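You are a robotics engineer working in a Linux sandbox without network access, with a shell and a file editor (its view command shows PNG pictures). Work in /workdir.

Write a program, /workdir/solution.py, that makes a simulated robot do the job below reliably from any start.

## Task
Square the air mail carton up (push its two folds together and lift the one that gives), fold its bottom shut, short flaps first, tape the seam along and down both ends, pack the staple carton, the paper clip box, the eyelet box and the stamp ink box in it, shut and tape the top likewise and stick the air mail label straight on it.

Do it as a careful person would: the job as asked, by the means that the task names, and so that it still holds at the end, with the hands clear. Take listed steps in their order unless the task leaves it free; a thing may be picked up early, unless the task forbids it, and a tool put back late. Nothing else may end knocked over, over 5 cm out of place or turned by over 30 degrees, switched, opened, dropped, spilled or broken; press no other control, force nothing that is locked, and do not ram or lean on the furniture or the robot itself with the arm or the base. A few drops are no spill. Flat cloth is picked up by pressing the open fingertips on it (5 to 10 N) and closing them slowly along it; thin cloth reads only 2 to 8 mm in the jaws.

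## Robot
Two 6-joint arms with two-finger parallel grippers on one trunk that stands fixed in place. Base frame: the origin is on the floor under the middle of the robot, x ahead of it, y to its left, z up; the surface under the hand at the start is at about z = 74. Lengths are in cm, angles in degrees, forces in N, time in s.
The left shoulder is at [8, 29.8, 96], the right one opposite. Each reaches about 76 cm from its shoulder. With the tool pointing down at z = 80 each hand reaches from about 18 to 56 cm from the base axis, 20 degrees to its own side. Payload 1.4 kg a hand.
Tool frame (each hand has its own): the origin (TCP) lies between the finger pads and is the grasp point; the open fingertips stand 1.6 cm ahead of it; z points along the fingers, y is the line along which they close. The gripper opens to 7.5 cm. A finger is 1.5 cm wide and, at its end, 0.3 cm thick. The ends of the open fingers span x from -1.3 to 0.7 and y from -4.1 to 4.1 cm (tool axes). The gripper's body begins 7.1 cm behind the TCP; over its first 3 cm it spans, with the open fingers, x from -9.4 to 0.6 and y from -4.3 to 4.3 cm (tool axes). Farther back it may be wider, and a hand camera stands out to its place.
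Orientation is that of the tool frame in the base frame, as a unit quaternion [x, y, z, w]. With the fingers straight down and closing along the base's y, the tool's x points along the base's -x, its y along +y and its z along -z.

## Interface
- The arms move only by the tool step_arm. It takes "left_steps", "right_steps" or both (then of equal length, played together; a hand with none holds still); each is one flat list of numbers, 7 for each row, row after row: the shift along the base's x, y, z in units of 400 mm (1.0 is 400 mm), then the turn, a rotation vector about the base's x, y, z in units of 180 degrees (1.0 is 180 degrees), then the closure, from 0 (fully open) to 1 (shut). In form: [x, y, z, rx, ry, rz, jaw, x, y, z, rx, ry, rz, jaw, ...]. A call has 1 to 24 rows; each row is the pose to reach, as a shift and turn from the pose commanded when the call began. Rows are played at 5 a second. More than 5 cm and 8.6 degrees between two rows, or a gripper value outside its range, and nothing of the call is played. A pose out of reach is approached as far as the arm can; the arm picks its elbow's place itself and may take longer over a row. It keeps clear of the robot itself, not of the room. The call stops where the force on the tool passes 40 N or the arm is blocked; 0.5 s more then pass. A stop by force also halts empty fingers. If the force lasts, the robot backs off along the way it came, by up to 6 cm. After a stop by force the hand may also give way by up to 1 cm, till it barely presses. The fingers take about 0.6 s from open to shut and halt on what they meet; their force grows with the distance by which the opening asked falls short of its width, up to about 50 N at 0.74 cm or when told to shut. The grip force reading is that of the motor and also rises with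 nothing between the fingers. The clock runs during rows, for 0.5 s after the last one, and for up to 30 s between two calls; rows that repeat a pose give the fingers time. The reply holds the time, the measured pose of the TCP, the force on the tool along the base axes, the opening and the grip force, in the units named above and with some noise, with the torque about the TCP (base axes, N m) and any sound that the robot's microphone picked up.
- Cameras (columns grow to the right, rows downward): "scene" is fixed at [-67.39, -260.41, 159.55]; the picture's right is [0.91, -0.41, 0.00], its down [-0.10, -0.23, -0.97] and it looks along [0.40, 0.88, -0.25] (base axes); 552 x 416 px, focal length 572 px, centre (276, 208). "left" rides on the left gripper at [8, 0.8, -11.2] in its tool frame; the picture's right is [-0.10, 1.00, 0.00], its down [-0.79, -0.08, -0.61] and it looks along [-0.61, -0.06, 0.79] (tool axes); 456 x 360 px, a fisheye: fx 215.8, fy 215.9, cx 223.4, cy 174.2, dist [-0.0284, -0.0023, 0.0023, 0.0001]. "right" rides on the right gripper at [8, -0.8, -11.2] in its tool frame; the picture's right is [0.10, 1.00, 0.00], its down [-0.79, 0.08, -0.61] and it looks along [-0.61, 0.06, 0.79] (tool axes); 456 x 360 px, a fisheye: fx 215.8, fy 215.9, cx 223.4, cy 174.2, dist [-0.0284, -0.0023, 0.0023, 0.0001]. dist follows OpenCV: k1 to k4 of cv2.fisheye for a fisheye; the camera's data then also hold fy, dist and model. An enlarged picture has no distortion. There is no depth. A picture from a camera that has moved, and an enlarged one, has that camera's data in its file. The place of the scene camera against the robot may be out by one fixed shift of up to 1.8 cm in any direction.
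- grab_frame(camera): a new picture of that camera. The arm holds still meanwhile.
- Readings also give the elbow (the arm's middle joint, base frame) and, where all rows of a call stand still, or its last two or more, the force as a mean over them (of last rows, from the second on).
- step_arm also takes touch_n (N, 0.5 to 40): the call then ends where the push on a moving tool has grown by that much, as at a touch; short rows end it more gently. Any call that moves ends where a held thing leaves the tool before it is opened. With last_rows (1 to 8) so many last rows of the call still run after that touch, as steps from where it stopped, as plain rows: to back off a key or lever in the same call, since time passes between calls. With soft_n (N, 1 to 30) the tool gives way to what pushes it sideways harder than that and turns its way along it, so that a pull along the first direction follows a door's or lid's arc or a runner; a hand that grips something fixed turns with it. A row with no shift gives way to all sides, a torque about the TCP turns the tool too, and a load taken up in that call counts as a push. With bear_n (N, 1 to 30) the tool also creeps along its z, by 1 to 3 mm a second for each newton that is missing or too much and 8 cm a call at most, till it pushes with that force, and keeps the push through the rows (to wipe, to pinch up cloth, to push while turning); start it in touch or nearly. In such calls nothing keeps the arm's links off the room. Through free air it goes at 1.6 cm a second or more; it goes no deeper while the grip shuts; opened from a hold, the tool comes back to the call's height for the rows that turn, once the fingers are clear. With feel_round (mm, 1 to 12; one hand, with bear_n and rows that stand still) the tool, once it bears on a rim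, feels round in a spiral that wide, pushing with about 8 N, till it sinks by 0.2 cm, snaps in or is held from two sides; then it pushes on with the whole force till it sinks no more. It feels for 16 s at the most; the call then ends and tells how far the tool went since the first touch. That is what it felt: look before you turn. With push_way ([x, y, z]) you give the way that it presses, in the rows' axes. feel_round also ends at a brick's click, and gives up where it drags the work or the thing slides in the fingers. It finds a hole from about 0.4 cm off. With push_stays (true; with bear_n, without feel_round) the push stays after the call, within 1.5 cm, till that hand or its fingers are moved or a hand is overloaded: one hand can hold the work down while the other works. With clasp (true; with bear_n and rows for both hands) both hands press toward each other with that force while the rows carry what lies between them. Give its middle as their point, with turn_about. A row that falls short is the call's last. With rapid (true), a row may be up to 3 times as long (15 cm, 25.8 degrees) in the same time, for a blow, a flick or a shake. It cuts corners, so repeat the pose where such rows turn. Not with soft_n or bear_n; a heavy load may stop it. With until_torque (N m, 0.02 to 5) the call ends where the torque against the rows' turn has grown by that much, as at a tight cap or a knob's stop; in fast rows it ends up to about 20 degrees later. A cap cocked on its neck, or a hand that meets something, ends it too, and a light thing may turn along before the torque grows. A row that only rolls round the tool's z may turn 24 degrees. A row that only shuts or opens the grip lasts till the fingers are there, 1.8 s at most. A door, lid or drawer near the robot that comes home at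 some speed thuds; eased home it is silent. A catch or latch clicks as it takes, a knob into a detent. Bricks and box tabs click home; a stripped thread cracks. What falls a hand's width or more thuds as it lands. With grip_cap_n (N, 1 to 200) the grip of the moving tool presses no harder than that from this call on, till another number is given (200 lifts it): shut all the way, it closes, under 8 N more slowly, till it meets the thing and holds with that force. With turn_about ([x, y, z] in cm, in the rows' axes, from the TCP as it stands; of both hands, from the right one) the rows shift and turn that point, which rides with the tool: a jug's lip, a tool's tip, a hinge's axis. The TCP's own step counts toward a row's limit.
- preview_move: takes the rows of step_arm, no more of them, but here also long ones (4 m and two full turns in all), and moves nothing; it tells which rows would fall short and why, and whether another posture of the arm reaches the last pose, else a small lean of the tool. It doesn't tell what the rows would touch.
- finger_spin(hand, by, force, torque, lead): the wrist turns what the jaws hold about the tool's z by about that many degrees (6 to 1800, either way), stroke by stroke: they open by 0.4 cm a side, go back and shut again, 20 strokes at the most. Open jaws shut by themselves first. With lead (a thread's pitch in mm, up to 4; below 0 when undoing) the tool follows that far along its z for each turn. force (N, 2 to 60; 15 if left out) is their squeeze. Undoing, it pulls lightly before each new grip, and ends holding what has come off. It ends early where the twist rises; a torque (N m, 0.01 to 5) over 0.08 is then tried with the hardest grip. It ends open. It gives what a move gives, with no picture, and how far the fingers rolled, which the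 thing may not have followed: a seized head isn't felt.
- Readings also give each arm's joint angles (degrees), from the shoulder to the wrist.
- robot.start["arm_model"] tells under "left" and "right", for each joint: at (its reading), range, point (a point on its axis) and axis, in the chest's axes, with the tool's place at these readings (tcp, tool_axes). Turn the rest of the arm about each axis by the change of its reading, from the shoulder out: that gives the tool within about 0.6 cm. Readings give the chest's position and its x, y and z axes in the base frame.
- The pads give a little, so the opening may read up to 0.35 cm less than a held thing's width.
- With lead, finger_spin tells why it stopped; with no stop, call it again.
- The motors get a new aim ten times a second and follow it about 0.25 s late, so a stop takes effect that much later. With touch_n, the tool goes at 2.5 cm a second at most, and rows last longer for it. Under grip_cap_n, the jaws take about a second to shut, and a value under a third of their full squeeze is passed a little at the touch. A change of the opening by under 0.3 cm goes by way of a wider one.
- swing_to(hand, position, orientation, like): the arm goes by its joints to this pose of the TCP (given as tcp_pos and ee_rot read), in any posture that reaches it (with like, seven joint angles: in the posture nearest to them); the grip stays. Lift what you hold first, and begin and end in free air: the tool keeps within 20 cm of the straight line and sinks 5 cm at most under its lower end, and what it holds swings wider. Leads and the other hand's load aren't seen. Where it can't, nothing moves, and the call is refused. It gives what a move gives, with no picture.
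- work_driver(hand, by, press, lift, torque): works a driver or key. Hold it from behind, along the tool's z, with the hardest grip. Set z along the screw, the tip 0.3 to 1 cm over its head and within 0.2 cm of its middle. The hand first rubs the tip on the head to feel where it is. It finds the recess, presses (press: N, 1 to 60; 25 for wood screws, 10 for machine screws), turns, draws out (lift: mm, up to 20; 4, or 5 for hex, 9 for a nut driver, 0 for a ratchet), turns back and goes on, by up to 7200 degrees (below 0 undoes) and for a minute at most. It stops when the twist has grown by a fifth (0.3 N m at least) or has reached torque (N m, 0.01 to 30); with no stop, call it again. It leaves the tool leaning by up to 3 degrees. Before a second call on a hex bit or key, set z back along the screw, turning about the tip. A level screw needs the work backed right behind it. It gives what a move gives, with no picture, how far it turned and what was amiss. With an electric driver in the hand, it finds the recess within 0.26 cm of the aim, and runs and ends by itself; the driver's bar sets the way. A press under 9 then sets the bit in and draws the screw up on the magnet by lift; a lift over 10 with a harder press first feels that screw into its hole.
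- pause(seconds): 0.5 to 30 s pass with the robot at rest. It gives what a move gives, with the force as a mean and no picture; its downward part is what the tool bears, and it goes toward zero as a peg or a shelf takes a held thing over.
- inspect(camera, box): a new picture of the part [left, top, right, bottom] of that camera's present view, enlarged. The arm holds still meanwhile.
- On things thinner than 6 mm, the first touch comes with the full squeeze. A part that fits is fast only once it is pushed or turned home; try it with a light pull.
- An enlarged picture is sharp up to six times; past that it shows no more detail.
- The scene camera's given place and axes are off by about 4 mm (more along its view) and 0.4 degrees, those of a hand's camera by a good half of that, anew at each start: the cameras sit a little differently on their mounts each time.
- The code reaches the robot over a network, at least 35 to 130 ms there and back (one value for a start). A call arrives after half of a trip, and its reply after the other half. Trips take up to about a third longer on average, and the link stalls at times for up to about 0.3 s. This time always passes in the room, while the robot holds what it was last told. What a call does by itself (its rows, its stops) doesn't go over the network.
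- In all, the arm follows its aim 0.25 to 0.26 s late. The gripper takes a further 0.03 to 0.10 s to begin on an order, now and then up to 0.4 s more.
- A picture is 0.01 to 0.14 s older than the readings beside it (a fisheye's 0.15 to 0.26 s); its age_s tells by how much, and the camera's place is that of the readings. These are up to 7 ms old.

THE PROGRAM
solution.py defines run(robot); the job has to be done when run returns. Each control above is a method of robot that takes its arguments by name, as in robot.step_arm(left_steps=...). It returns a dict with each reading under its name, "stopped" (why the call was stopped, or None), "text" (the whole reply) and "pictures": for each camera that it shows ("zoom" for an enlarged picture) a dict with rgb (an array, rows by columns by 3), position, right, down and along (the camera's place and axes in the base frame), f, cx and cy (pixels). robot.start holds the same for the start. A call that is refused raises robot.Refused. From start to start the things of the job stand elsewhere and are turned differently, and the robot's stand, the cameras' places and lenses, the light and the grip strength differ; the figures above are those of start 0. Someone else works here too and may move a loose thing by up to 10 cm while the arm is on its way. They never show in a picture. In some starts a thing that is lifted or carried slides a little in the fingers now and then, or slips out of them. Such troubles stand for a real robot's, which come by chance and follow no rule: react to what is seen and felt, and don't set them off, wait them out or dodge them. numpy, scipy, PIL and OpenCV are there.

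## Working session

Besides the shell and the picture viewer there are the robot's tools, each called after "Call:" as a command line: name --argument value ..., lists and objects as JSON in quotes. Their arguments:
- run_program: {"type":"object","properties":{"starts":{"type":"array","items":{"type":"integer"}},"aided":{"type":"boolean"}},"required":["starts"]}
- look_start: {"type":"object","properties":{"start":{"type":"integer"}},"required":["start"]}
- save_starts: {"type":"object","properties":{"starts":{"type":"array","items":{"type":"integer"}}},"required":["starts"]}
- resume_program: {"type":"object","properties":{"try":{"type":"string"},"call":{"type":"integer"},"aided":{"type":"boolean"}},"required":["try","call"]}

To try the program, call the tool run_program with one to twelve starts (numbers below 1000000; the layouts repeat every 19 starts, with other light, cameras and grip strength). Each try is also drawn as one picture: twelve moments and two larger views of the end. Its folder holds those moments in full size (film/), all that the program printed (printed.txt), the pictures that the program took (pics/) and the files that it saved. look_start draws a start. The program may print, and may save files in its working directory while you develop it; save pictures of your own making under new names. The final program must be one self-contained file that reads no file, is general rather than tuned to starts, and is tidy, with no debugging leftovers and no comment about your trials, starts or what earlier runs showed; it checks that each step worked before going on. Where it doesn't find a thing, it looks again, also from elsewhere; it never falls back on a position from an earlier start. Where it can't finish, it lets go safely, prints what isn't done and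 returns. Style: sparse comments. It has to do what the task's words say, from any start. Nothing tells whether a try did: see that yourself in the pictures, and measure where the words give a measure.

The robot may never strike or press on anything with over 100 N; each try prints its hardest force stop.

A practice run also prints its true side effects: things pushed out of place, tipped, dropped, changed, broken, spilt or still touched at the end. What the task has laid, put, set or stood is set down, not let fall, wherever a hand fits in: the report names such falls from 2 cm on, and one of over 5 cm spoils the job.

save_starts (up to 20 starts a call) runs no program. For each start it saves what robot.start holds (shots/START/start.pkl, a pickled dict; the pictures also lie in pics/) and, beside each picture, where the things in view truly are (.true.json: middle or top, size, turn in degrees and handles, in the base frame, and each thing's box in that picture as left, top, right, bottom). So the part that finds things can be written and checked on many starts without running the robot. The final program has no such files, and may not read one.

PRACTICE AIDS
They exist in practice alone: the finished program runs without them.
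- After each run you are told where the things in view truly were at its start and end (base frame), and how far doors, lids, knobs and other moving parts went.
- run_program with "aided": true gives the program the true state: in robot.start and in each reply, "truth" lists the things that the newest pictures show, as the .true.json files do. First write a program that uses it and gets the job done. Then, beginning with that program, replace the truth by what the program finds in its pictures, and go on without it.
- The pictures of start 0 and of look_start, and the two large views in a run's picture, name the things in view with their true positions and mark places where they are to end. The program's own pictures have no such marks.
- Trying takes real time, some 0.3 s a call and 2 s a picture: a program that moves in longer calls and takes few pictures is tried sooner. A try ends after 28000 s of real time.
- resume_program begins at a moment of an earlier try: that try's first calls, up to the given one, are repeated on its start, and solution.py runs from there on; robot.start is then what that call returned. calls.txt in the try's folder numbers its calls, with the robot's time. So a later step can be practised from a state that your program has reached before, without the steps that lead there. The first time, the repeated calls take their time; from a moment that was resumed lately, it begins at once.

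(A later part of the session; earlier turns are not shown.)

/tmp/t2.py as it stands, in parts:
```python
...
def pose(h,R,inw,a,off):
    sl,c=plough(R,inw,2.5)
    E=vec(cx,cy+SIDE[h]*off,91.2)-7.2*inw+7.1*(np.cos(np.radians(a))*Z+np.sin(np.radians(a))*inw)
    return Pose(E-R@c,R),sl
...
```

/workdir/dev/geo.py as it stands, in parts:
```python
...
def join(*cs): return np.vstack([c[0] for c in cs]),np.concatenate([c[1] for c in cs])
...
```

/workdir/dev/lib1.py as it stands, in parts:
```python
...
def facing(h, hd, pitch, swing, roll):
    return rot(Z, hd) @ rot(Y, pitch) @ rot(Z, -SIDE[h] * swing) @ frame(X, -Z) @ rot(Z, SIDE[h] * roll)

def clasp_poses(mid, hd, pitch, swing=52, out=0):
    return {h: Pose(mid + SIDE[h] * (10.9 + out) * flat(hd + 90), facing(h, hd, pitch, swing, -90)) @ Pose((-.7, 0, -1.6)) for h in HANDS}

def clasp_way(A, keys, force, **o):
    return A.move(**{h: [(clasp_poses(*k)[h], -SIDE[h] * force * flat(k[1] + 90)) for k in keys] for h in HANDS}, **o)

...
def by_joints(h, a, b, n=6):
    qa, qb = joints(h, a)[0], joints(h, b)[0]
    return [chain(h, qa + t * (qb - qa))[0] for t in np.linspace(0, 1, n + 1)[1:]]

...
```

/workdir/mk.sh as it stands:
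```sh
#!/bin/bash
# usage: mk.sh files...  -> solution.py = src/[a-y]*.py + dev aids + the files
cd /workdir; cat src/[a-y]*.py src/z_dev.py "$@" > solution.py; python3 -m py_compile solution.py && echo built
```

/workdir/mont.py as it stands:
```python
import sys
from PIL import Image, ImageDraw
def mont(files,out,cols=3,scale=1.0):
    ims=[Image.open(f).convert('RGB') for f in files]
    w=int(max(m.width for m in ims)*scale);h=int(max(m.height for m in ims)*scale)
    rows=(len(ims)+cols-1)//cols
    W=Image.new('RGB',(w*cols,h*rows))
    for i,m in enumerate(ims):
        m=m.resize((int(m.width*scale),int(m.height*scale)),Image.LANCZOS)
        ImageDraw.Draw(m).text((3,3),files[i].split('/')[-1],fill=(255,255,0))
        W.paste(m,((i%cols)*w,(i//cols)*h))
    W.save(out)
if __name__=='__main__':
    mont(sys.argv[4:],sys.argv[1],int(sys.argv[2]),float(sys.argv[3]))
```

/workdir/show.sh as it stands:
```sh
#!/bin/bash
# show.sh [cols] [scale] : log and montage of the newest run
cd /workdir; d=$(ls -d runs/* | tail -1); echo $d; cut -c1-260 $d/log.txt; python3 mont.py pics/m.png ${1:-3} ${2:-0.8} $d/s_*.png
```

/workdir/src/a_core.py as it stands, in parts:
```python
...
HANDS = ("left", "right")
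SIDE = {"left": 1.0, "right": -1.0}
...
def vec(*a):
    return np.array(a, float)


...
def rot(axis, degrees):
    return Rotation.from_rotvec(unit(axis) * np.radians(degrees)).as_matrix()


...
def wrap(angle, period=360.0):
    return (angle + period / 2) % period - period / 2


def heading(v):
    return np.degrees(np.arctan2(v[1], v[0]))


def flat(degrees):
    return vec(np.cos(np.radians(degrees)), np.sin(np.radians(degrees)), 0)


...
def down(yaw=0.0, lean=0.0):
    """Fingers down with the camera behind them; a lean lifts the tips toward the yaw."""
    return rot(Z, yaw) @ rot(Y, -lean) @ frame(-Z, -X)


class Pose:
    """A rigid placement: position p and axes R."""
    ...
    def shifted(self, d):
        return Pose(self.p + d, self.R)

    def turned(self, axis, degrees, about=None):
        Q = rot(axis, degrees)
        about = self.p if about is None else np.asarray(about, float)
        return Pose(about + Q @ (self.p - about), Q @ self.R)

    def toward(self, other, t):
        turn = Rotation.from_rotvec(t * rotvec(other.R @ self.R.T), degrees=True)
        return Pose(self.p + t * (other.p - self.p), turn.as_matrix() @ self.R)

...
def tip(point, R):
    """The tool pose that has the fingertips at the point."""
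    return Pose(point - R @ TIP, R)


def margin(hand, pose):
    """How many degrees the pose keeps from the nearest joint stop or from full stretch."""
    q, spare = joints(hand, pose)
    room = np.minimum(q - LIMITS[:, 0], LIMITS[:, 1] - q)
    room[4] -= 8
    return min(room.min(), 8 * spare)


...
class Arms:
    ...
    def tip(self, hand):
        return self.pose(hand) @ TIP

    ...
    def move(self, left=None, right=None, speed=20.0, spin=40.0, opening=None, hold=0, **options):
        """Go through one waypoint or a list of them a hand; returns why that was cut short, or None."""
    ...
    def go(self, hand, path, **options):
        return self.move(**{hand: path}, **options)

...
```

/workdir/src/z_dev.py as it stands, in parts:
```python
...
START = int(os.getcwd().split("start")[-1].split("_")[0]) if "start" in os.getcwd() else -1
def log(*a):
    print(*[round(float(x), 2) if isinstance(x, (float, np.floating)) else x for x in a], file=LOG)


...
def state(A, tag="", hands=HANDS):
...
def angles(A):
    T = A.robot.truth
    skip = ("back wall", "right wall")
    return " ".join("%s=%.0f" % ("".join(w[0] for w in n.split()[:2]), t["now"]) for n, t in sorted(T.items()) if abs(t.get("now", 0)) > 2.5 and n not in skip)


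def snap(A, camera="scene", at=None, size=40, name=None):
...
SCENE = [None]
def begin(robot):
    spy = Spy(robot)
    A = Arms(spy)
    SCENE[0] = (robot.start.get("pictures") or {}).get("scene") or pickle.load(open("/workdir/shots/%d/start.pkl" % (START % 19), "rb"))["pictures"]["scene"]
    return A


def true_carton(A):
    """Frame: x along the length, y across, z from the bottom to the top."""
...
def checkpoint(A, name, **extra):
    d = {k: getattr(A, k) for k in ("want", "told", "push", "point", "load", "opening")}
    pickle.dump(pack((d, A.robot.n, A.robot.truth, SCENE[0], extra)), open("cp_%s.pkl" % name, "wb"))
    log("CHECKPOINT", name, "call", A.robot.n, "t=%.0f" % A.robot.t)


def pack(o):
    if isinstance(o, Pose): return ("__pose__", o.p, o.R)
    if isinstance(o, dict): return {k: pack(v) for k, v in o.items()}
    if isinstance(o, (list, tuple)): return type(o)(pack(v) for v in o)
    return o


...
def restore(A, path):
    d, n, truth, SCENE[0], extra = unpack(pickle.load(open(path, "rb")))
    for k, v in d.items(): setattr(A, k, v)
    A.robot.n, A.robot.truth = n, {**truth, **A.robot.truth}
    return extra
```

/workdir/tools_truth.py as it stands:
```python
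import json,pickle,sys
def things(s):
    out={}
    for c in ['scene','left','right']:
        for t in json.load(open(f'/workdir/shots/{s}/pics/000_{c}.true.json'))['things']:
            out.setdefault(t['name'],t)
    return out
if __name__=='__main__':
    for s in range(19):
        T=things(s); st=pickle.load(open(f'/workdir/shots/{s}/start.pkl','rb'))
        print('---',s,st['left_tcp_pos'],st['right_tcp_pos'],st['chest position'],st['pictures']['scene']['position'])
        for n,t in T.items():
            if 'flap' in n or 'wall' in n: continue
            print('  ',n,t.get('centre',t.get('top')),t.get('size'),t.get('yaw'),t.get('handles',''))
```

View /workdir/pics/m.png

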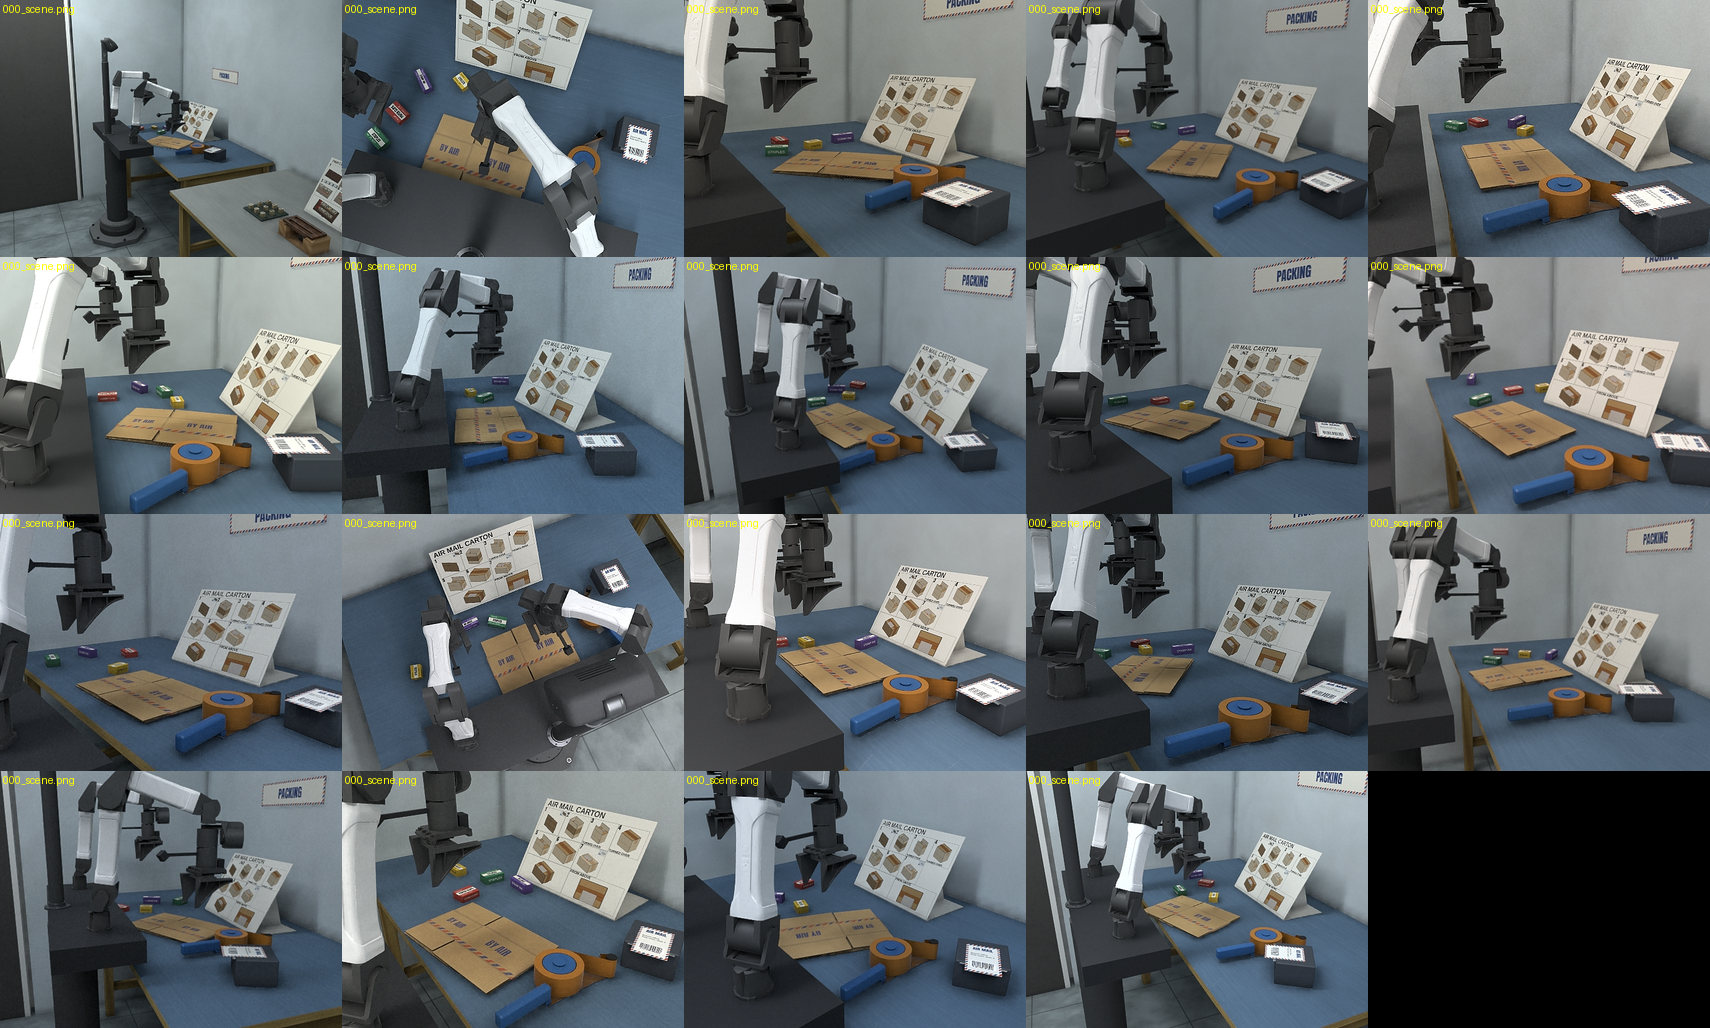

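```bash
cd /workdir && cat > dev/e14.py <<'EOF'
def true_flat(A):
    t = A.robot.truth["inside"]; y = t["yaw"]
    return Pose(vec(*t["top"][:2], 74) + 4.5 * flat(y + 90) + 7 * flat(y), rot(Z, y))

def run(robot):
    A = begin(robot)
    if START == 4:
        c = SCENE[0]; p = vec(38, -25, 100); view = heading(p - c["position"]); log(view, c["position"], c["f"])
        out = []
        for yaw, w in ((view - 90, 0), (view, 0), (view, 7.5)):
            A.go("right", Pose(p, down(yaw)), opening=w, hold=3)
            pic = snap(A, at=p + 6 * Z, size=32, name="finger"); out.append((pic, pack(A.pose("right"))))
        pickle.dump(out, open("finger.pkl", "wb"))
        return
    F = true_flat(A); log(F.p, heading(F.R[:, 0]))
    goal = Pose((44, 7, 74), rot(Z, -90))
    turn = wrap(-90 - heading(F.R[:, 0]))
    arm = F.R.T @ flat(90 - turn / 2) * 10.5
    N = {3: 4, 22: 7}[START]
    def at(h, K, z, f=0): return tip(K @ (SIDE[h] * arm) + z * Z, facing(h, 0, 75, 15, 0)), -f * Z
    A.move(**{h: [at(h, F, 14), at(h, F, 3)] for h in HANDS}, opening=0)
    A.move(**{h: [at(h, F, .9), at(h, F, .9, N)] for h in HANDS}, speed=5, hold=1); state(A, "on")
    A.move(**{h: [at(h, F.toward(goal, k), .9, N) for k in np.linspace(0, 1, 7)] for h in HANDS}, speed=6, hold=1); state(A, "dragged")
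    A.move(**{h: [at(h, goal, .9), at(h, goal, 12)] for h in HANDS}, speed=10)
    snap(A, at=goal.p, size=70, name="dragged"); F = true_flat(A); log(F.p, heading(F.R[:, 0]))
EOF
./mk.sh dev/lib1.py dev/e14.py
```

```text
built
```

Call:
run_program --starts '[4,3,22]' --aided true

```text
start 4: the program ran to its end; ended at 9 s after 6 calls; force stops 0; side effects: none; picture: runs/030_start4/film.png
truly, at the start (base frame, cm): staple carton middle [28.8, 49.4, 75.5], turned -51.0 degrees; air mail carton inside top [35.5, 17.0, 81.3], turned -90.0 degrees; paper clip box middle [38.0, 52.9, 75.2], turned 113.0 degrees; eyelet box middle [51.8, 34.5, 75.4], turned 41.0 degrees; stamp ink box middle [52.1, 46.6, 75.7], turned -137.0 degrees; air mail label middle [53.5, -35.0, 81.5], turned -90.0 degrees; air mail carton back bottom flap middle [31.4, 3.0, 75.1], turned to 0.0 degrees (shut 90.0, open 0.0); air mail carton right bottom flap middle [31.8, -0.5, 74.4], turned to -0.0 degrees (shut 90.0, open 0.0); air mail carton back wall middle [40.0, 3.0, 75.1], turned to 178.0 degrees (shut 90.0, open 0.0); air mail carton front bottom flap middle [31.4, 17.0, 74.2], turned to 0.0 degrees (shut 90.0, open 0.0); air mail carton right wall middle [40.0, -0.5, 74.4], turned to 2.0 degrees (shut 90.0, open 0.0); air mail carton left bottom flap middle [31.8, 20.5, 74.8], turned to 0.0 degrees (shut 90.0, open 0.0); air mail carton left wall middle [40.0, 20.5, 74.8], turned to 2.0 degrees (shut 90.0, open 0.0); air mail carton back top flap middle [48.6, 3.0, 75.1], turned to 0.0 degrees (shut 90.0, open 0.0); air mail carton front top flap middle [48.6, 17.0, 74.2], turned to 0.0 degrees (shut 90.0, open 0.0); air mail carton left top flap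 middle [48.2, 20.5, 74.8], turned to 0.0 degrees (shut 90.0, open 0.0)
truly, at the end (base frame, cm): staple carton middle [28.8, 49.4, 75.5], turned -51.0 degrees; air mail carton inside top [35.5, 17.0, 81.3], turned -90.0 degrees; paper clip box middle [38.0, 52.9, 75.2], turned 113.0 degrees; eyelet box middle [51.8, 34.5, 75.4], turned 41.0 degrees; stamp ink box middle [52.1, 46.6, 75.7], turned -137.0 degrees; air mail label middle [53.5, -35.0, 81.5], turned -90.0 degrees; blue tape gun middle [39.9, -21.6, 76.9], turned 10.0 degrees; label feeder middle [56.1, -35.0, 77.7], turned -90.0 degrees; air mail carton right wall middle [40.0, -0.5, 74.4], turned to 2.0 degrees (shut 90.0, open 0.0); air mail carton right bottom flap middle [31.8, -0.5, 74.4], turned to -0.0 degrees (shut 90.0, open 0.0); air mail carton back wall middle [40.0, 3.0, 75.1], turned to 178.0 degrees (shut 90.0, open 0.0); air mail carton back bottom flap middle [31.4, 3.0, 75.1], turned to 0.0 degrees (shut 90.0, open 0.0); air mail carton back top flap middle [48.6, 3.0, 75.1], turned to 0.0 degrees (shut 90.0, open 0.0); air mail carton left bottom flap middle [31.8, 20.5, 74.8], turned to 0.0 degrees (shut 90.0, open 0.0)
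truly, parts that move: air mail carton back bottom flap turns from 90 (shut) to 0 (open) degrees: 0 at the start, 0 to 0 on the way, 0 at the end; air mail carton right bottom flap turns from 90 (shut) to 0 (open) degrees: -0 at the start, -0 to -0 on the way, -0 at the end; air mail carton back wall turns from 90 (shut) to 0 (open) degrees: 178 at the start, 178 to 178 on the way, 178 at the end; air mail carton front bottom flap turns from 90 (shut) to 0 (open) degrees: 0 at the start, 0 to 0 on the way, 0 at the end; air mail carton right wall turns from 90 (shut) to 0 (open) degrees: 2 at the start, 2 to 2 on the way, 2 at the end; air mail carton left bottom flap turns from 90 (shut) to 0 (open) degrees: 0 at the start, 0 to 0 on the way, 0 at the end; air mail carton left wall turns from 90 (shut) to 0 (open) degrees: 2 at the start, 2 to 2 on the way, 2 at the end; air mail carton back top flap turns from 90 (shut) to 0 (open) degrees: 0 at the start, 0 to 0 on the way, 0 at the end

start 3: the program ran to its end; ended at 13 s after 5 calls; force stops 0; side effects: none; picture: runs/030_start3/film.png
truly, at the start (base frame, cm): staple carton middle [55.9, 44.6, 75.5], turned -71.0 degrees; air mail carton inside top [51.3, 5.8, 81.3], turned -138.0 degrees; paper clip box middle [34.8, 41.2, 75.2], turned -31.0 degrees; eyelet box middle [31.6, 26.9, 75.4], turned 94.0 degrees; stamp ink box middle [63.4, 28.2, 75.7], turned -180.0 degrees; air mail label middle [58.5, -50.0, 81.5], turned -90.0 degrees; air mail carton right bottom flap middle [35.7, -3.0, 74.4], turned to -0.0 degrees (shut 90.0, open 0.0); air mail carton back bottom flap middle [38.1, -0.4, 75.1], turned to 0.0 degrees (shut 90.0, open 0.0); air mail carton right wall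 middle [41.2, -9.2, 74.4], turned to 2.0 degrees (shut 90.0, open 0.0); air mail carton back wall middle [43.8, -6.9, 75.1], turned to 178.0 degrees (shut 90.0, open 0.0); air mail carton right top flap middle [46.7, -15.3, 74.4], turned to -0.0 degrees (shut 90.0, open 0.0); air mail carton back top flap middle [49.6, -13.3, 75.1], turned to 0.0 degrees (shut 90.0, open 0.0); air mail carton front bottom flap middle [48.5, 8.9, 74.2], turned to 0.0 degrees (shut 90.0, open 0.0); air mail carton left bottom flap middle [51.4, 10.9, 74.8], turned to 0.0 degrees (shut 90.0, open 0.0); air mail carton left wall middle [56.9, 4.8, 74.8], turned to 2.0 degrees (shut 90.0, open 0.0); air mail carton front top flap middle [60.0, -4.0, 74.2], turned to 0.0 degrees (shut 90.0, open 0.0)
truly, at the end (base frame, cm): staple carton middle [55.9, 44.6, 75.5], turned -71.0 degrees; air mail carton inside top [41.1, 12.8, 81.3], turned -94.0 degrees; paper clip box middle [34.8, 41.2, 75.2], turned -31.0 degrees; eyelet box middle [31.6, 26.9, 75.4], turned 94.0 degrees; stamp ink box middle [63.4, 28.2, 75.7], turned -180.0 degrees; air mail label middle [58.5, -50.0, 81.5], turned -90.0 degrees; air mail carton back wall middle [44.5, -1.5, 75.1], turned to 178.0 degrees (shut 90.0, open 0.0); air mail carton right wall middle [44.2, -5.0, 74.4], turned to 2.0 degrees (shut 90.0, open 0.0); air mail carton left bottom flap middle [37.6, 16.6, 74.8], turned to 0.4 degrees (shut 90.0, open 0.0); air mail carton back top flap middle [53.1, -2.1, 75.1], turned to 0.0 degrees (shut 90.0, open 0.0); air mail carton right top flap middle [52.4, -5.6, 74.4], turned to 0.0 degrees (shut 90.0, open 0.0); air mail carton front bottom flap middle [36.9, 13.1, 74.2], turned to -0.0 degrees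 (shut 90.0, open 0.0); air mail carton left wall middle [45.8, 16.0, 74.8], turned to 2.0 degrees (shut 90.0, open 0.0); air mail carton right bottom flap middle [36.0, -4.4, 74.4], turned to 0.0 degrees (shut 90.0, open 0.0); air mail carton back bottom flap middle [35.9, -0.8, 75.1], turned to 0.0 degrees (shut 90.0, open 0.0); air mail carton left top flap middle [54.0, 15.4, 74.8], turned to 0.0 degrees (shut 90.0, open 0.0)
truly, parts that move: air mail carton right bottom flap turns from 90 (shut) to 0 (open) degrees: -0 at the start, -0 to -0 on the way, 0 at the end; air mail carton back bottom flap turns from 90 (shut) to 0 (open) degrees: 0 at the start, 0 to 0 on the way, 0 at the end; air mail carton right wall turns from 90 (shut) to 0 (open) degrees: 2 at the start, 2 to 2 on the way, 2 at the end; air mail carton back wall turns from 90 (shut) to 0 (open) degrees: 178 at the start, 178 to 178 on the way, 178 at the end; air mail carton right top flap turns from 90 (shut) to 0 (open) degrees: -0 at the start, -0 to -0 on the way, 0 at the end; air mail carton back top flap turns from 90 (shut) to 0 (open) degrees: 0 at the start, 0 to 0 on the way, 0 at the end; air mail carton front bottom flap turns from 90 (shut) to 0 (open) degrees: 0 at the start, 0 to 0 on the way, -0 at the end; air mail carton left bottom flap turns from 90 (shut) to 0 (open) degrees: 0 at the start, 0 to 0.4 on the way, 0.4 at the end

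start 22: the program ran to its end; ended at 12 s after 5 calls; force stops 0; side effects: none; picture: runs/030_start22/film.png
truly, at the start (base frame, cm): staple carton middle [55.9, 44.6, 75.5], turned -71.0 degrees; air mail carton inside top [51.3, 5.8, 81.3], turned -138.0 degrees; paper clip box middle [34.8, 41.2, 75.2], turned -31.0 degrees; eyelet box middle [31.6, 26.9, 75.4], turned 94.0 degrees; stamp ink box middle [63.4, 28.2, 75.7], turned -180.0 degrees; air mail label middle [58.5, -50.0, 81.5], turned -90.0 degrees; air mail carton back bottom flap middle [38.1, -0.4, 75.1], turned to 0.0 degrees (shut 90.0, open 0.0); air mail carton right wall middle [41.2, -9.2, 74.4], turned to 2.0 degrees (shut 90.0, open 0.0); air mail carton back wall middle [43.8, -6.9, 75.1], turned to 178.0 degrees (shut 90.0, open 0.0); air mail carton right top flap middle [46.7, -15.3, 74.4], turned to -0.0 degrees (shut 90.0, open 0.0); air mail carton back top flap middle [49.6, -13.3, 75.1], turned to 0.0 degrees (shut 90.0, open 0.0); air mail carton front bottom flap middle [48.5, 8.9, 74.2], turned to 0.0 degrees (shut 90.0, open 0.0); air mail carton left bottom flap middle [51.4, 10.9, 74.8], turned to 0.0 degrees (shut 90.0, open 0.0); air mail carton left wall middle [56.9, 4.8, 74.8], turned to 2.0 degrees (shut 90.0, open 0.0); blue tape gun middle [44.9, -36.6, 76.9], turned 10.0 degrees; air mail carton front top flap middle [60.0, -4.0, 74.2], turned to 0.0 degrees (shut 90.0, open 0.0)
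truly, at the end (base frame, cm): staple carton middle [55.9, 44.6, 75.5], turned -71.0 degrees; air mail carton inside top [40.8, 12.7, 81.3], turned -94.0 degrees; paper clip box middle [34.8, 41.2, 75.2], turned -31.0 degrees; eyelet box middle [31.6, 26.9, 75.4], turned 94.0 degrees; stamp ink box middle [63.4, 28.2, 75.7], turned -180.0 degrees; air mail label middle [58.5, -50.0, 81.5], turned -90.0 degrees; air mail carton back wall middle [44.3, -1.6, 75.1], turned to 178.0 degrees (shut 90.0, open 0.0); air mail carton right wall middle [44.0, -5.1, 74.4], turned to 2.0 degrees (shut 90.0, open 0.0); air mail carton left bottom flap middle [37.2, 16.5, 74.8], turned to 0.4 degrees (shut 90.0, open 0.0); air mail carton back top flap middle [52.9, -2.1, 75.1], turned to 0.0 degrees (shut 90.0, open 0.0); air mail carton right top flap middle [52.3, -5.6, 74.4], turned to 0.0 degrees (shut 90.0, open 0.0); air mail carton front bottom flap middle [36.6, 13.0, 74.2], turned to 0.0 degrees (shut 90.0, open 0.0); air mail carton left wall middle [45.5, 15.9, 74.8], turned to 2.0 degrees (shut 90.0, open 0.0); air mail carton right bottom flap middle [35.8, -4.5, 74.4], turned to -0.0 degrees (shut 90.0, open 0.0); air mail carton back bottom flap middle [35.7, -1.0, 75.1], turned to 0.0 degrees (shut 90.0, open 0.0); air mail carton left top flap middle [53.7, 15.4, 74.8], turned to 0.0 degrees (shut 90.0, open 0.0)
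truly, parts that move: air mail carton back bottom flap turns from 90 (shut) to 0 (open) degrees: 0 at the start, 0 to 0 on the way, 0 at the end; air mail carton right wall turns from 90 (shut) to 0 (open) degrees: 2 at the start, 2 to 2 on the way, 2 at the end; air mail carton back wall turns from 90 (shut) to 0 (open) degrees: 178 at the start, 178 to 178 on the way, 178 at the end; air mail carton right top flap turns from 90 (shut) to 0 (open) degrees: -0 at the start, -0 to -0 on the way, 0 at the end; air mail carton back top flap turns from 90 (shut) to 0 (open) degrees: 0 at the start, 0 to 0 on the way, 0 at the end; air mail carton front bottom flap turns from 90 (shut) to 0 (open) degrees: 0 at the start, 0 to 0 on the way, 0 at the end; air mail carton left bottom flap turns from 90 (shut) to 0 (open) degrees: 0 at the start, 0 to 0.4 on the way, 0.4 at the end; air mail carton left wall turns from 90 (shut) to 0 (open) degrees: 2 at the start, 2 to 2 on the way, 2 at the end
```

```bash
cd /workdir && cat runs/030*/log.txt; python3 mont.py pics/m.png 3 1 runs/030*/s_*.png
```

```text
[49.11 -2.23 74.  ] -138.0
[2] on | l (53.7 7.5 75.4) e(0.3 0.1 0.5) F(1 0 6) w0.0 | r (45.1 -11.7 75.6) e(0.2 0.1 0.7) F(1 -1 13) w0.0  
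[3] dragged | l (40.9 15.2 75.3) e(1.1 -1.3 0.4) F(3 -3 6) w0.0 | r (49.1 -4.2 75.7) e(0.8 -1.5 0.8) F(-1 -3 10) w0.0  
[44.8  5.4 74. ] -94.0
[49.11 -2.23 74.  ] -138.0
[2] on | l (53.7 7.3 75.5) e(0.3 -0.1 0.6) F(-2 1 5) w0.0 | r (45.1 -11.6 75.7) e(0.2 0.2 0.8) F(0 -1 10) w0.0  
[3] dragged | l (41.0 15.5 75.4) e(1.2 -1.1 0.5) F(2 -2 4) w0.0 | r (49.1 -3.8 75.9) e(0.8 -1.2 1.0) F(-1 -3 6) w0.0  
[45.1  5.5 74. ] -94.0
68.55 [ 16.04 -80.88 110.84] 571.5
```

View /workdir/pics/m.png

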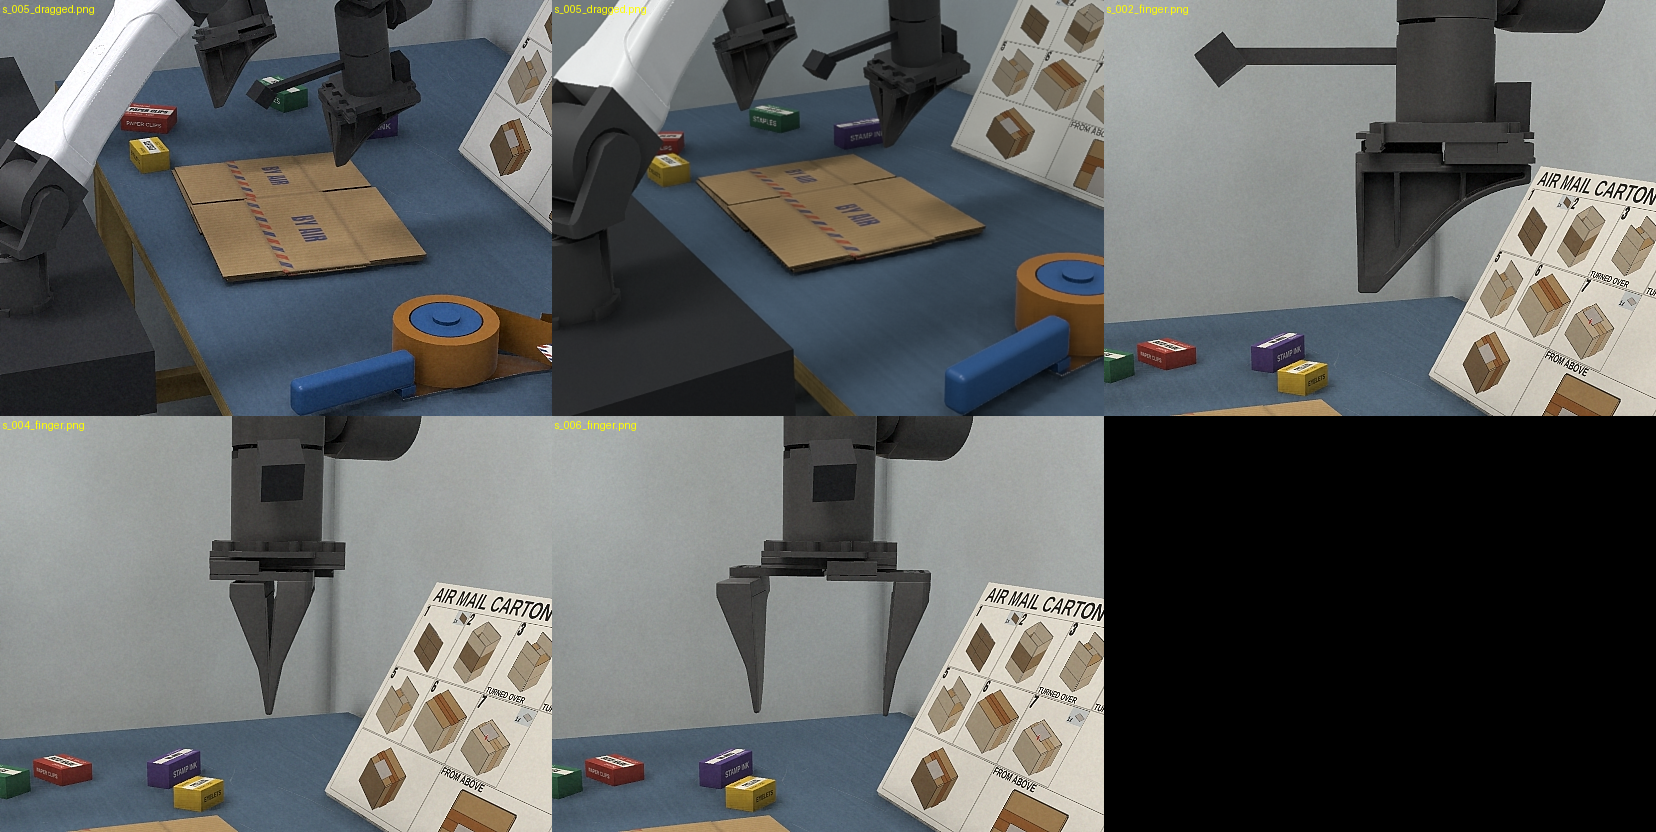

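```bash
cd /workdir
cat > dev/spin_search.py <<'EOF'
exec(open('/workdir/src/a_core.py').read())
np.set_printoptions(precision=0, suppress=True, linewidth=200)
for rim in (91.2, 84.6):
  for c in ((36,2),(42,2),(48,2)):
    for h in HANDS:
        for k in (0,180):
            row=[]
            for hd in (70,90,110,135,160):
                best=[]
                for lean in range(-60,61,5):
                    # lean>0: body outward from the wall
                    out=hd+(0 if h=='left' else 180)
                    R=down(out+180,lean)@rot(Z,k)   # k=0: camera outward
                    p=vec(*c,rim-3)+10.9*flat(out)
                    best.append((margin(h,tip(p,R)),lean))
                ok=[l for m,l in best if m>=15]
                row.append("%3.0f@%3d [%s]"%(*max(best),"%d..%d"%(min(ok),max(ok)) if ok else ""))
            print(rim,c,h[0],'camout' if k==0 else 'camin ',' | '.join("%-20s"%r for r in row))
EOF
python3 dev/spin_search.py
```

```text
91.2 (36, 2) l camout  27@ 20 [-25..45]    |  46@ 35 [-15..60]    |  52@ 25 [-10..60]    |  50@ 20 [-10..50]    |  50@ 25 [-10..60]   
91.2 (36, 2) l camin   27@ 20 [-20..55]    |  27@ 50 [25..60]     |  -9@ 45 []           | -58@ 35 []           | -16@ 45 []          
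91.2 (36, 2) r camout  53@ 25 [-5..60]     |  49@ 35 [-10..60]    |  28@ 35 [-15..55]    |  24@-35 [-60..5]     |   5@-40 []          
91.2 (36, 2) r camin  -20@ 40 []           |  16@ 60 [50..60]     |  29@ 30 [-10..60]    |  22@-40 [-60..-5]    |  44@-40 [-60..-15]  
91.2 (42, 2) l camout  18@ 15 [-10..35]    |  41@ 40 [-5..60]     |  54@ 35 [-5..60]     |  55@ 25 [-5..60]     |  55@ 25 [-5..60]    
91.2 (42, 2) l camin   19@ 10 [-15..35]    |  27@ 50 [20..60]     |  -7@ 40 []           | -49@ 30 []           | -30@ 35 []          
91.2 (42, 2) r camout  57@ 35 [0..60]      |  43@ 35 [0..60]      |  18@ 30 [10..45]     |  22@-50 [-60..-20]   |  -2@-35 []          
91.2 (42, 2) r camin  -15@ 35 []           |  18@ 60 [40..60]     |  19@ 25 [0..45]      |  20@-55 [-60..-35]   |  42@-45 [-60..-35]  
91.2 (48, 2) l camout   3@ 10 []           |  36@ 45 [10..60]     |  53@ 35 [5..60]      |  62@ 30 [0..60]      |  62@ 30 [0..60]     
91.2 (48, 2) l camin    4@  0 []           |  27@ 50 [15..60]     |  -5@ 40 []           | -44@ 30 []           | -40@ 30 []          
91.2 (48, 2) r camout  55@ 35 [5..60]      |  38@ 40 [10..60]     |  -5@ 30 []           |   9@-60 []           |  -7@-30 []          
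91.2 (48, 2) r camin  -12@ 35 []           |  19@ 60 [30..60]     |  -1@ 20 []           |   5@-60 []           |  36@-55 [-60..-50]  
84.6 (36, 2) l camout  39@  5 [-40..45]    |  54@ 25 [-25..60]    |  52@ 10 [-20..60]    |  53@ 10 [-20..40]    |  53@ 10 [-20..55]   
84.6 (36, 2) l camin   39@ 30 [-20..60]    |  27@ 50 [25..60]     |  -9@ 45 []           | -58@ 35 []           | -16@ 45 []          
84.6 (36, 2) r camout  57@ 15 [-15..60]    |  57@ 25 [-20..60]    |  39@ 15 [-30..55]    |  35@-35 [-60..10]    |   5@-40 []          
84.6 (36, 2) r camin  -20@ 40 []           |  16@ 60 [50..60]     |  39@ 40 [-10..60]    |  34@-30 [-60..20]    |  49@-35 [-60..-5]   
84.6 (42, 2) l camout  31@ 15 [-35..45]    |  49@ 25 [-20..60]    |  58@ 20 [-15..60]    |  59@ 15 [-15..55]    |  57@ 15 [-15..60]   
84.6 (42, 2) l camin   32@ 10 [-30..50]    |  27@ 50 [20..60]     |  -7@ 40 []           | -49@ 30 []           | -30@ 35 []          
84.6 (42, 2) r camout  61@ 25 [-10..60]    |  53@ 30 [-15..60]    |  31@ 25 [-20..55]    |  32@-45 [-60..0]     |  -2@-35 []          
84.6 (42, 2) r camin  -15@ 35 []           |  18@ 60 [40..60]     |  31@ 20 [-20..60]    |  32@-45 [-60..-10]   |  46@-40 [-60..-25]  
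84.6 (48, 2) l camout  19@ 10 [-15..30]    |  44@ 35 [-10..60]    |  57@ 30 [-5..60]     |  61@ 20 [-5..60]     |  61@ 25 [-5..60]    
84.6 (48, 2) l camin   19@  0 [-20..20]    |  27@ 50 [15..60]     |  -5@ 40 []           | -44@ 30 []           | -40@ 30 []          
84.6 (48, 2) r camout  59@ 30 [-5..60]     |  47@ 35 [0..60]      |  15@ 20 [20..25]     |  12@-50 []           |  -7@-30 []          
84.6 (48, 2) r camin  -12@ 35 []           |  19@ 60 [30..60]     |  16@ 10 [5..20]      |  15@-60 []           |  36@-50 [-60..-40]  
```

```bash
cd /workdir
cat > dev/lib2.py <<'EOF'
def herd(A, C, goal, force=3):
    """C: point on the carton's upright axis at the contact height, x along the seam."""
    def at(h, K, out=0, f=0):
        hd = heading(K.R[:, 0]); n = SIDE[h] * K.R[:, 0]
        if h == "left": pose = Pose(K.p + (10.9 + out) * n, down(hd + 180, 42)) @ Pose((.5, 0, -1.6))
        else: pose = tip(K.p + (11.1 + out) * n, facing(h, hd - 90, 62, 14, 0))
        return pose, -f * n
    way = [C.toward(goal, k) for k in np.linspace(0, 1, 7)]
    log([[round(margin(h, at(h, K)[0])) for h in HANDS] for K in way])
    A.move(**{h: by_joints(h, A.want[h], at(h, C, 3)[0].shifted(9 * Z)) + [at(h, C, 2.5)] for h in HANDS}, opening={"left": 7.5, "right": 0})
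    A.move(**{h: [at(h, C), at(h, C, 0, force)] for h in HANDS}, speed=5, hold=1); state(A, "herd")
    A.move(**{h: [at(h, K, 0, force) for K in way] for h in HANDS}, speed=7, spin=25, hold=1); state(A, "herded")
    A.move(**{h: [at(h, goal), at(h, goal, 3), at(h, goal, 4)[0].shifted(9 * Z)] for h in HANDS}, speed=10)
    snap(A, at=goal.p, size=50, name="herded"); M = true_carton(A); log(M.p, heading(M.R[:, 0]), "goal", goal.p, heading(goal.R[:, 0]))

def turn_over(A, centre, hd, off, goal, tag, force=6, lift=89.5):
    def keys(t, dz=0):
        c = centre + (goal - centre) * t
        c[2] = np.interp(t, (0, .12, .35, .7, .9, 1), (centre[2], centre[2] + 2.5, lift, lift, max(goal[2] + 3, min(lift, goal[2] + 5)), goal[2] + .6)) + dz
        return c + rot(Z, hd * (1 - t)) @ rot(Y, 90 * t) @ off, hd * (1 - t), 30 + 90 * t
    P, Q = clasp_poses(*keys(0), out=3), clasp_poses(keys(0)[0] + 9 * Z, hd, 55, out=6)
    way = [keys(t) for t in np.linspace(0, 1, 11)]
    log(tag, [round(margin(h, P[h])) for h in HANDS], [round(min(margin(h, clasp_poses(*k)[h]) for h in HANDS)) for k in way])
    A.move(**{h: by_joints(h, A.want[h], Q[h]) + [P[h]] for h in HANDS}, opening=7.5)
    clasp_way(A, way[:1], force, speed=4, hold=1); state(A, "clasped"); snap(A, at=centre, size=60, name=tag + "clasped")
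    clasp_way(A, way, force, speed=8, spin=25, hold=1); state(A, "turned"); snap(A, at=goal, size=60, name=tag + "turned")
    C = true_carton(A); log(C.p, C.R[:, 2], C.R[:, 0])
    end = keys(1, -1.2)
    clasp_way(A, [end], force, speed=3, hold=1); state(A, "set")
    P, Q, U = clasp_poses(*keys(1, -.6)), clasp_poses(*keys(1), out=4), clasp_poses(end[0] + 12 * Z, 0, 80, out=6)
    A.move(**{h: [P[h], Q[h]] for h in HANDS}, speed=5)
    A.move(**U); snap(A, at=goal, size=60, name=tag + "set")
    C = true_carton(A); log(C.p, C.R[:, 2], C.R[:, 0], angles(A))
    return C

def seam(C): return wrap(heading(C.R[:, 0]) - 110, 180) + 110
EOF
cat > dev/e15.py <<'EOF'
def run(robot):
    A = begin(robot)
    restore(A, "/workdir/runs/029_start42/cp_q3.pkl")
    A.move(**{h: A.want[h].shifted(vec(0, SIDE[h] * 3, 14)).turned(Y, -35) for h in HANDS}); snap(A)
    C = true_carton(A)
    herd(A, Pose(C.p + 2 * Z, rot(Z, seam(C))), Pose((38, 6, 88), rot(Z, 158)))
    C = true_carton(A)
    herd(A, Pose(C.p + 2 * Z, rot(Z, seam(C))), Pose((42, 2, 88), rot(Z, 90)))
    C = true_carton(A)
    C = turn_over(A, C.p, seam(C) - 90, vec(-2.5, 0, 0), vec(42, 2, 81.4), "q2")
    checkpoint(A, "q2")
    C = turn_over(A, C.p, seam(C) - 90, vec(-3, 0, 2.5), vec(41, 2, 79.8), "q3", lift=85)
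    checkpoint(A, "q3")
    snap(A, at=(70, 5, 85), size=45, name="poster")
EOF
./mk.sh dev/lib1.py dev/lib2.py dev/e15.py && python3 dev/fake.py 42 2>&1 | tail -3
```

```text
built
ok
```

Call:
resume_program --try "029_start42" --call 140 --aided true

```text
start 42: the program ran to its end; ended at 345 s after 33 calls; force stops 0; side effects: air carton right is still touched; air carton back bottom is still touched; picture: runs/031_start42/film.png
truly, at the start (base frame, cm): staple carton middle [28.8, 49.4, 75.5], turned -51.0 degrees; air mail carton inside top [35.5, 17.0, 81.3], turned -90.0 degrees; paper clip box middle [38.0, 52.9, 75.2], turned 113.0 degrees; eyelet box middle [51.8, 34.5, 75.4], turned 41.0 degrees; stamp ink box middle [52.1, 46.6, 75.7], turned -137.0 degrees; air mail label middle [53.5, -35.0, 81.5], turned -90.0 degrees; air mail carton back bottom flap middle [31.4, 3.0, 75.1], turned to 0.0 degrees (shut 90.0, open 0.0); air mail carton right bottom flap middle [31.8, -0.5, 74.4], turned to -0.0 degrees (shut 90.0, open 0.0); air mail carton back wall middle [40.0, 3.0, 75.1], turned to 178.0 degrees (shut 90.0, open 0.0); air mail carton left bottom flap middle [31.8, 20.5, 74.8], turned to 0.0 degrees (shut 90.0, open 0.0); air mail carton right wall middle [40.0, -0.5, 74.4], turned to 2.0 degrees (shut 90.0, open 0.0); air mail carton left wall middle [40.0, 20.5, 74.8], turned to 2.0 degrees (shut 90.0, open 0.0); air mail carton front bottom flap middle [31.4, 17.0, 74.2], turned to 0.0 degrees (shut 90.0, open 0.0); air mail carton left top flap middle [48.2, 20.5, 74.8], turned to 0.0 degrees (shut 90.0, open 0.0); air mail carton back top flap middle [48.6, 3.0, 75.1], turned to 0.0 degrees (shut 90.0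, open 0.0); blue tape gun middle [39.9, -21.6, 76.9], turned 10.0 degrees
truly, at the end (base frame, cm): air mail carton middle [27.1, -11.9, 86.1], turned -17.0 degrees; staple carton middle [28.8, 49.4, 75.5], turned -51.0 degrees; air mail carton inside top [29.2, -5.0, 90.6], turned -17.0 degrees; paper clip box middle [38.0, 52.9, 75.2], turned 113.0 degrees; eyelet box middle [51.8, 34.5, 75.4], turned 41.0 degrees; stamp ink box middle [52.1, 46.6, 75.7], turned -137.0 degrees; air mail label middle [52.4, -37.1, 81.5], turned -78.0 degrees; air mail carton right wall middle [39.7, -8.2, 86.1], turned to 87.3 degrees (shut 90.0, open 0.0); air mail carton right bottom flap middle [36.4, -7.0, 90.7], turned to 91.4 degrees (shut 90.0, open 0.0); air mail carton left bottom flap middle [22.6, -3.1, 90.5], turned to 94.8 degrees (shut 90.0, open 0.0); air mail carton back bottom flap middle [30.9, -1.7, 91.2], turned to 90.1 degrees (shut 90.0, open 0.0); air mail carton left wall middle [19.3, -1.9, 86.1], turned to 87.3 degrees (shut 90.0, open 0.0); air mail carton right top flap middle [39.6, -8.2, 77.9], turned to 1.4 degrees (shut 90.0, open 0.0); air mail carton back wall middle [31.9, 1.7, 86.1], turned to 92.7 degrees (shut 90.0, open 0.0); air mail carton front bottom flap middle [28.1, -8.4, 91.2], turned to 90.2 degrees (shut 90.0, open 0.0); air mail carton left top flap middle [19.4, -2.0, 77.9], turned to 1.1 degrees (shut 90.0, open 0.0)
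truly, parts that move: air mail carton back bottom flap turns from 90 (shut) to 0 (open) degrees: 0 at the start, 0 to 90.4 on the way, 90.1 at the end; air mail carton right bottom flap turns from 90 (shut) to 0 (open) degrees: -0 at the start, -0 to 91.5 on the way, 91.4 at the end; air mail carton back wall turns from 90 (shut) to 0 (open) degrees: 178 at the start, 92.6 to 178 on the way, 92.7 at the end; air mail carton left bottom flap turns from 90 (shut) to 0 (open) degrees: 0 at the start, 0 to 95.5 on the way, 94.8 at the end; air mail carton right wall turns from 90 (shut) to 0 (open) degrees: 2 at the start, 2 to 87.4 on the way, 87.3 at the end; air mail carton left wall turns from 90 (shut) to 0 (open) degrees: 2 at the start, 2 to 87.4 on the way, 87.3 at the end; air mail carton front bottom flap turns from 90 (shut) to 0 (open) degrees: 0 at the start, 0 to 90.4 on the way, 90.2 at the end; air mail carton left top flap turns from 90 (shut) to 0 (open) degrees: 0 at the start, 0 to 1.1 on the way, 1.1 at the end
```

```bash
cd /workdir && ./show.sh 3 0.9
```

```text
runs/031_start42
   [141 step_arm] the right forearm leant on something, up to 14 N
[[39, 65], [43, 62], [44, 58], [34, 51], [28, 43], [26, 31], [27, 7]]
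[145] herd | l (42.2 13.1 88.4) e(-0.3 -0.2 0.5) F(-2 2 -0) w7.5 | r (42.5 -8.1 87.8) e(-0.5 0.7 -0.3) F(-2 -3 -1) w0.0  bb=90 fb=90 lb=95 lw=87 rb=92
[146] herded | l (27.9 10.0 88.3) e(0.2 -0.1 0.5) F(-3 3 0) w7.5 | r (48.0 2.1 87.8) e(-0.3 0.3 -0.2) F(-2 -2 -1) w0.0  bb=90 fb=90 lb=95 lw=87 rb=92
[38.05  5.85 86.1 ] 91.15 goal [38.  6. 88.] 158.0
[[39, 60], [39, 60], [39, 61], [39, 61], [39, 61], [39, 62], [39, 63]]
[150] herd | l (37.8 16.2 88.7) e(-0.1 -0.7 0.8) F(0 0 -0) w7.5 | r (38.0 -3.5 88.4) e(-0.3 1.7 0.3) r(3 -0 2) F(-2 -1 -1) w0.0  bb=90 fb=90 lb=95 lw=87 rb=92
[151] herded | l (41.8 12.0 88.9) e(-0.2 -1.1 1.1) F(-2 1 -0) w7.5 | r (41.5 -7.1 88.2) e(-0.5 1.9 0.2) r(4 -0 3) F(-2 -1 0) w0.0  bb=90 fb=90 lb=95 lw=87 rb=92
[38.4  4.1 86.1] 158.3 goal [42.  2. 88.] 90.0
q2 [-2, -95] [-74, -51, -54, -43, -36, -28, -19, -7, 6, 16, 17]
   [155 step_arm] right hand out of reach, approached as far as the arm can: row 3 (row 3: joint 4 at its end (1 is at the shoulder); short by 0.6 cm and 4.0 degrees)
   [156 step_arm] right hand out of reach, approached as far as the arm can: row 6 (row 6: joint 4 at its end (1 is at the shoulder); short by 0.5 cm and 4.0 degrees)
[156] clasped | l (24.6 7.7 94.9) e(0.0 0.0 0.0) F(-4 2 11) w7.4 | r (41.2 -5.6 90.5) e(0.0 0.0 0.0) F(-2 -1 -0) w7.5  bb=90 fb=90 lb=95 lw=87 rb=92
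   [158 step_arm] left hand out of reach, approached as far as the arm can: row 1 (row 1: the arm would meet the robot's body; short by 0.7 cm and 4.0 degrees)
[158] turned | l (24.8 7.5 95.0) e(0.0 0.0 0.0) F(-3 2 11) w7.4 | r (41.6 -5.4 89.9) e(0.0 0.0 0.0) F(-4 -2 -1) w7.5  bb=90 fb=90 lb=95 lw=87 rb=92
[30.2  -1.05 86.1 ] [-0. -0. -1.] [-0.98  0.22  0.  ]
   [160 step_arm] left hand out of reach, approached as far as the arm can: row 2 (row 2: joint 6 at its end (1 is at the shoulder); short by 0.5 cm and 5.0 degrees)
[160] set | l (25.1 7.6 94.8) e(0.0 0.0 0.0) F(-5 0 9) w7.4 | r (41.7 -5.5 89.8) e(0.0 0.0 0.0) F(0 2 1) w7.5  bb=90 fb=90 lb=95 lw=87 rb=92
   [161 step_arm] left hand out of reach, approached as far as the arm can: row 1 (row 1: joint 6 at its end (1 is at the shoulder); short by 0.4 cm and 3.0 degrees)
   [162 step_arm] left hand out of reach, approached as far as the arm can: row 1 (row 1: joint 6 at its end (1 is at the shoulder); short by 0.5 cm and 4.0 degrees)
[30.7  -1.35 86.1 ] [-0. -0. -1.] [-0.98  0.22  0.  ] bb=90 fb=90 lb=95 lw=87 rb=92
CHECKPOINT q2 call 163 t=337
q3 [-6, -59] [-44, -39, -32, -43, -59, -44, -30, -16, 1, 13, 16]
   [164 step_arm] left hand out of reach, approached as far as the arm can: row 3 (row 3: the arm would meet the robot's body; short by 1.2 cm and 1.0 degrees)
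   [165 step_arm] left hand out of reach, approached as far as the arm can: row 1 (row 1: the arm would meet the robot's body; short by 0.6 cm and 2.0 degrees)
[165] clasped | l (21.0 3.3 94.2) e(0.0 0.0 0.0) F(3 2 6) w7.5 | r (38.6 -7.9 90.2) e(0.0 0.0 0.0) F(3 1 2) w7.5  bb=90 fb=90 lb=95 lw=87 rb=91
   [167 step_arm] left hand out of reach, approached as far as the arm can: row 1 (row 1: the arm would meet the robot's body; short by 1.3 cm and 5.0 degrees)
[167] turned | l (21.0 3.3 94.2) e(0.0 0.0 0.0) F(1 2 5) w7.5 | r (38.5 -7.8 90.2) e(0.0 0.0 0.0) F(2 1 0) w7.5  bb=90 fb=90 lb=95 lw=87 rb=91
[28.55 -4.   86.8 ] [ 0.08 -0.01 -1.  ] [-0.97  0.22 -0.08]
   [169 step_arm] left hand out of reach, approached as far as the arm can: row 7 (row 7: joint 6 at its end (1 is at the shoulder); short by 0.8 cm and 5.0 degrees)
[169] set | l (23.2 3.7 92.9) e(0.0 0.0 0.0) F(-6 2 9) w7.5 | r (39.7 -8.4 88.7) e(0.0 0.0 0.0) F(0 -1 -0) w7.5  bb=90 fb=90 lb=95 lw=87 rb=91
   [170 step_arm] left hand out of reach, approached as far as the arm can: row 1 (row 1: joint 6 at its end (1 is at the shoulder); short by 1.0 cm and 3.0 degrees)
   [171 step_arm] left hand out of reach, approached as far as the arm can: row 1 (row 1: joint 6 at its end (1 is at the shoulder); short by 0.9 cm and 4.0 degrees)
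[29.5  -5.05 86.1 ] [-0. -0. -1.] [-0.98  0.22  0.  ] bb=90 fb=90 lb=95 lw=87 rb=91
CHECKPOINT q3 call 172 t=345
```

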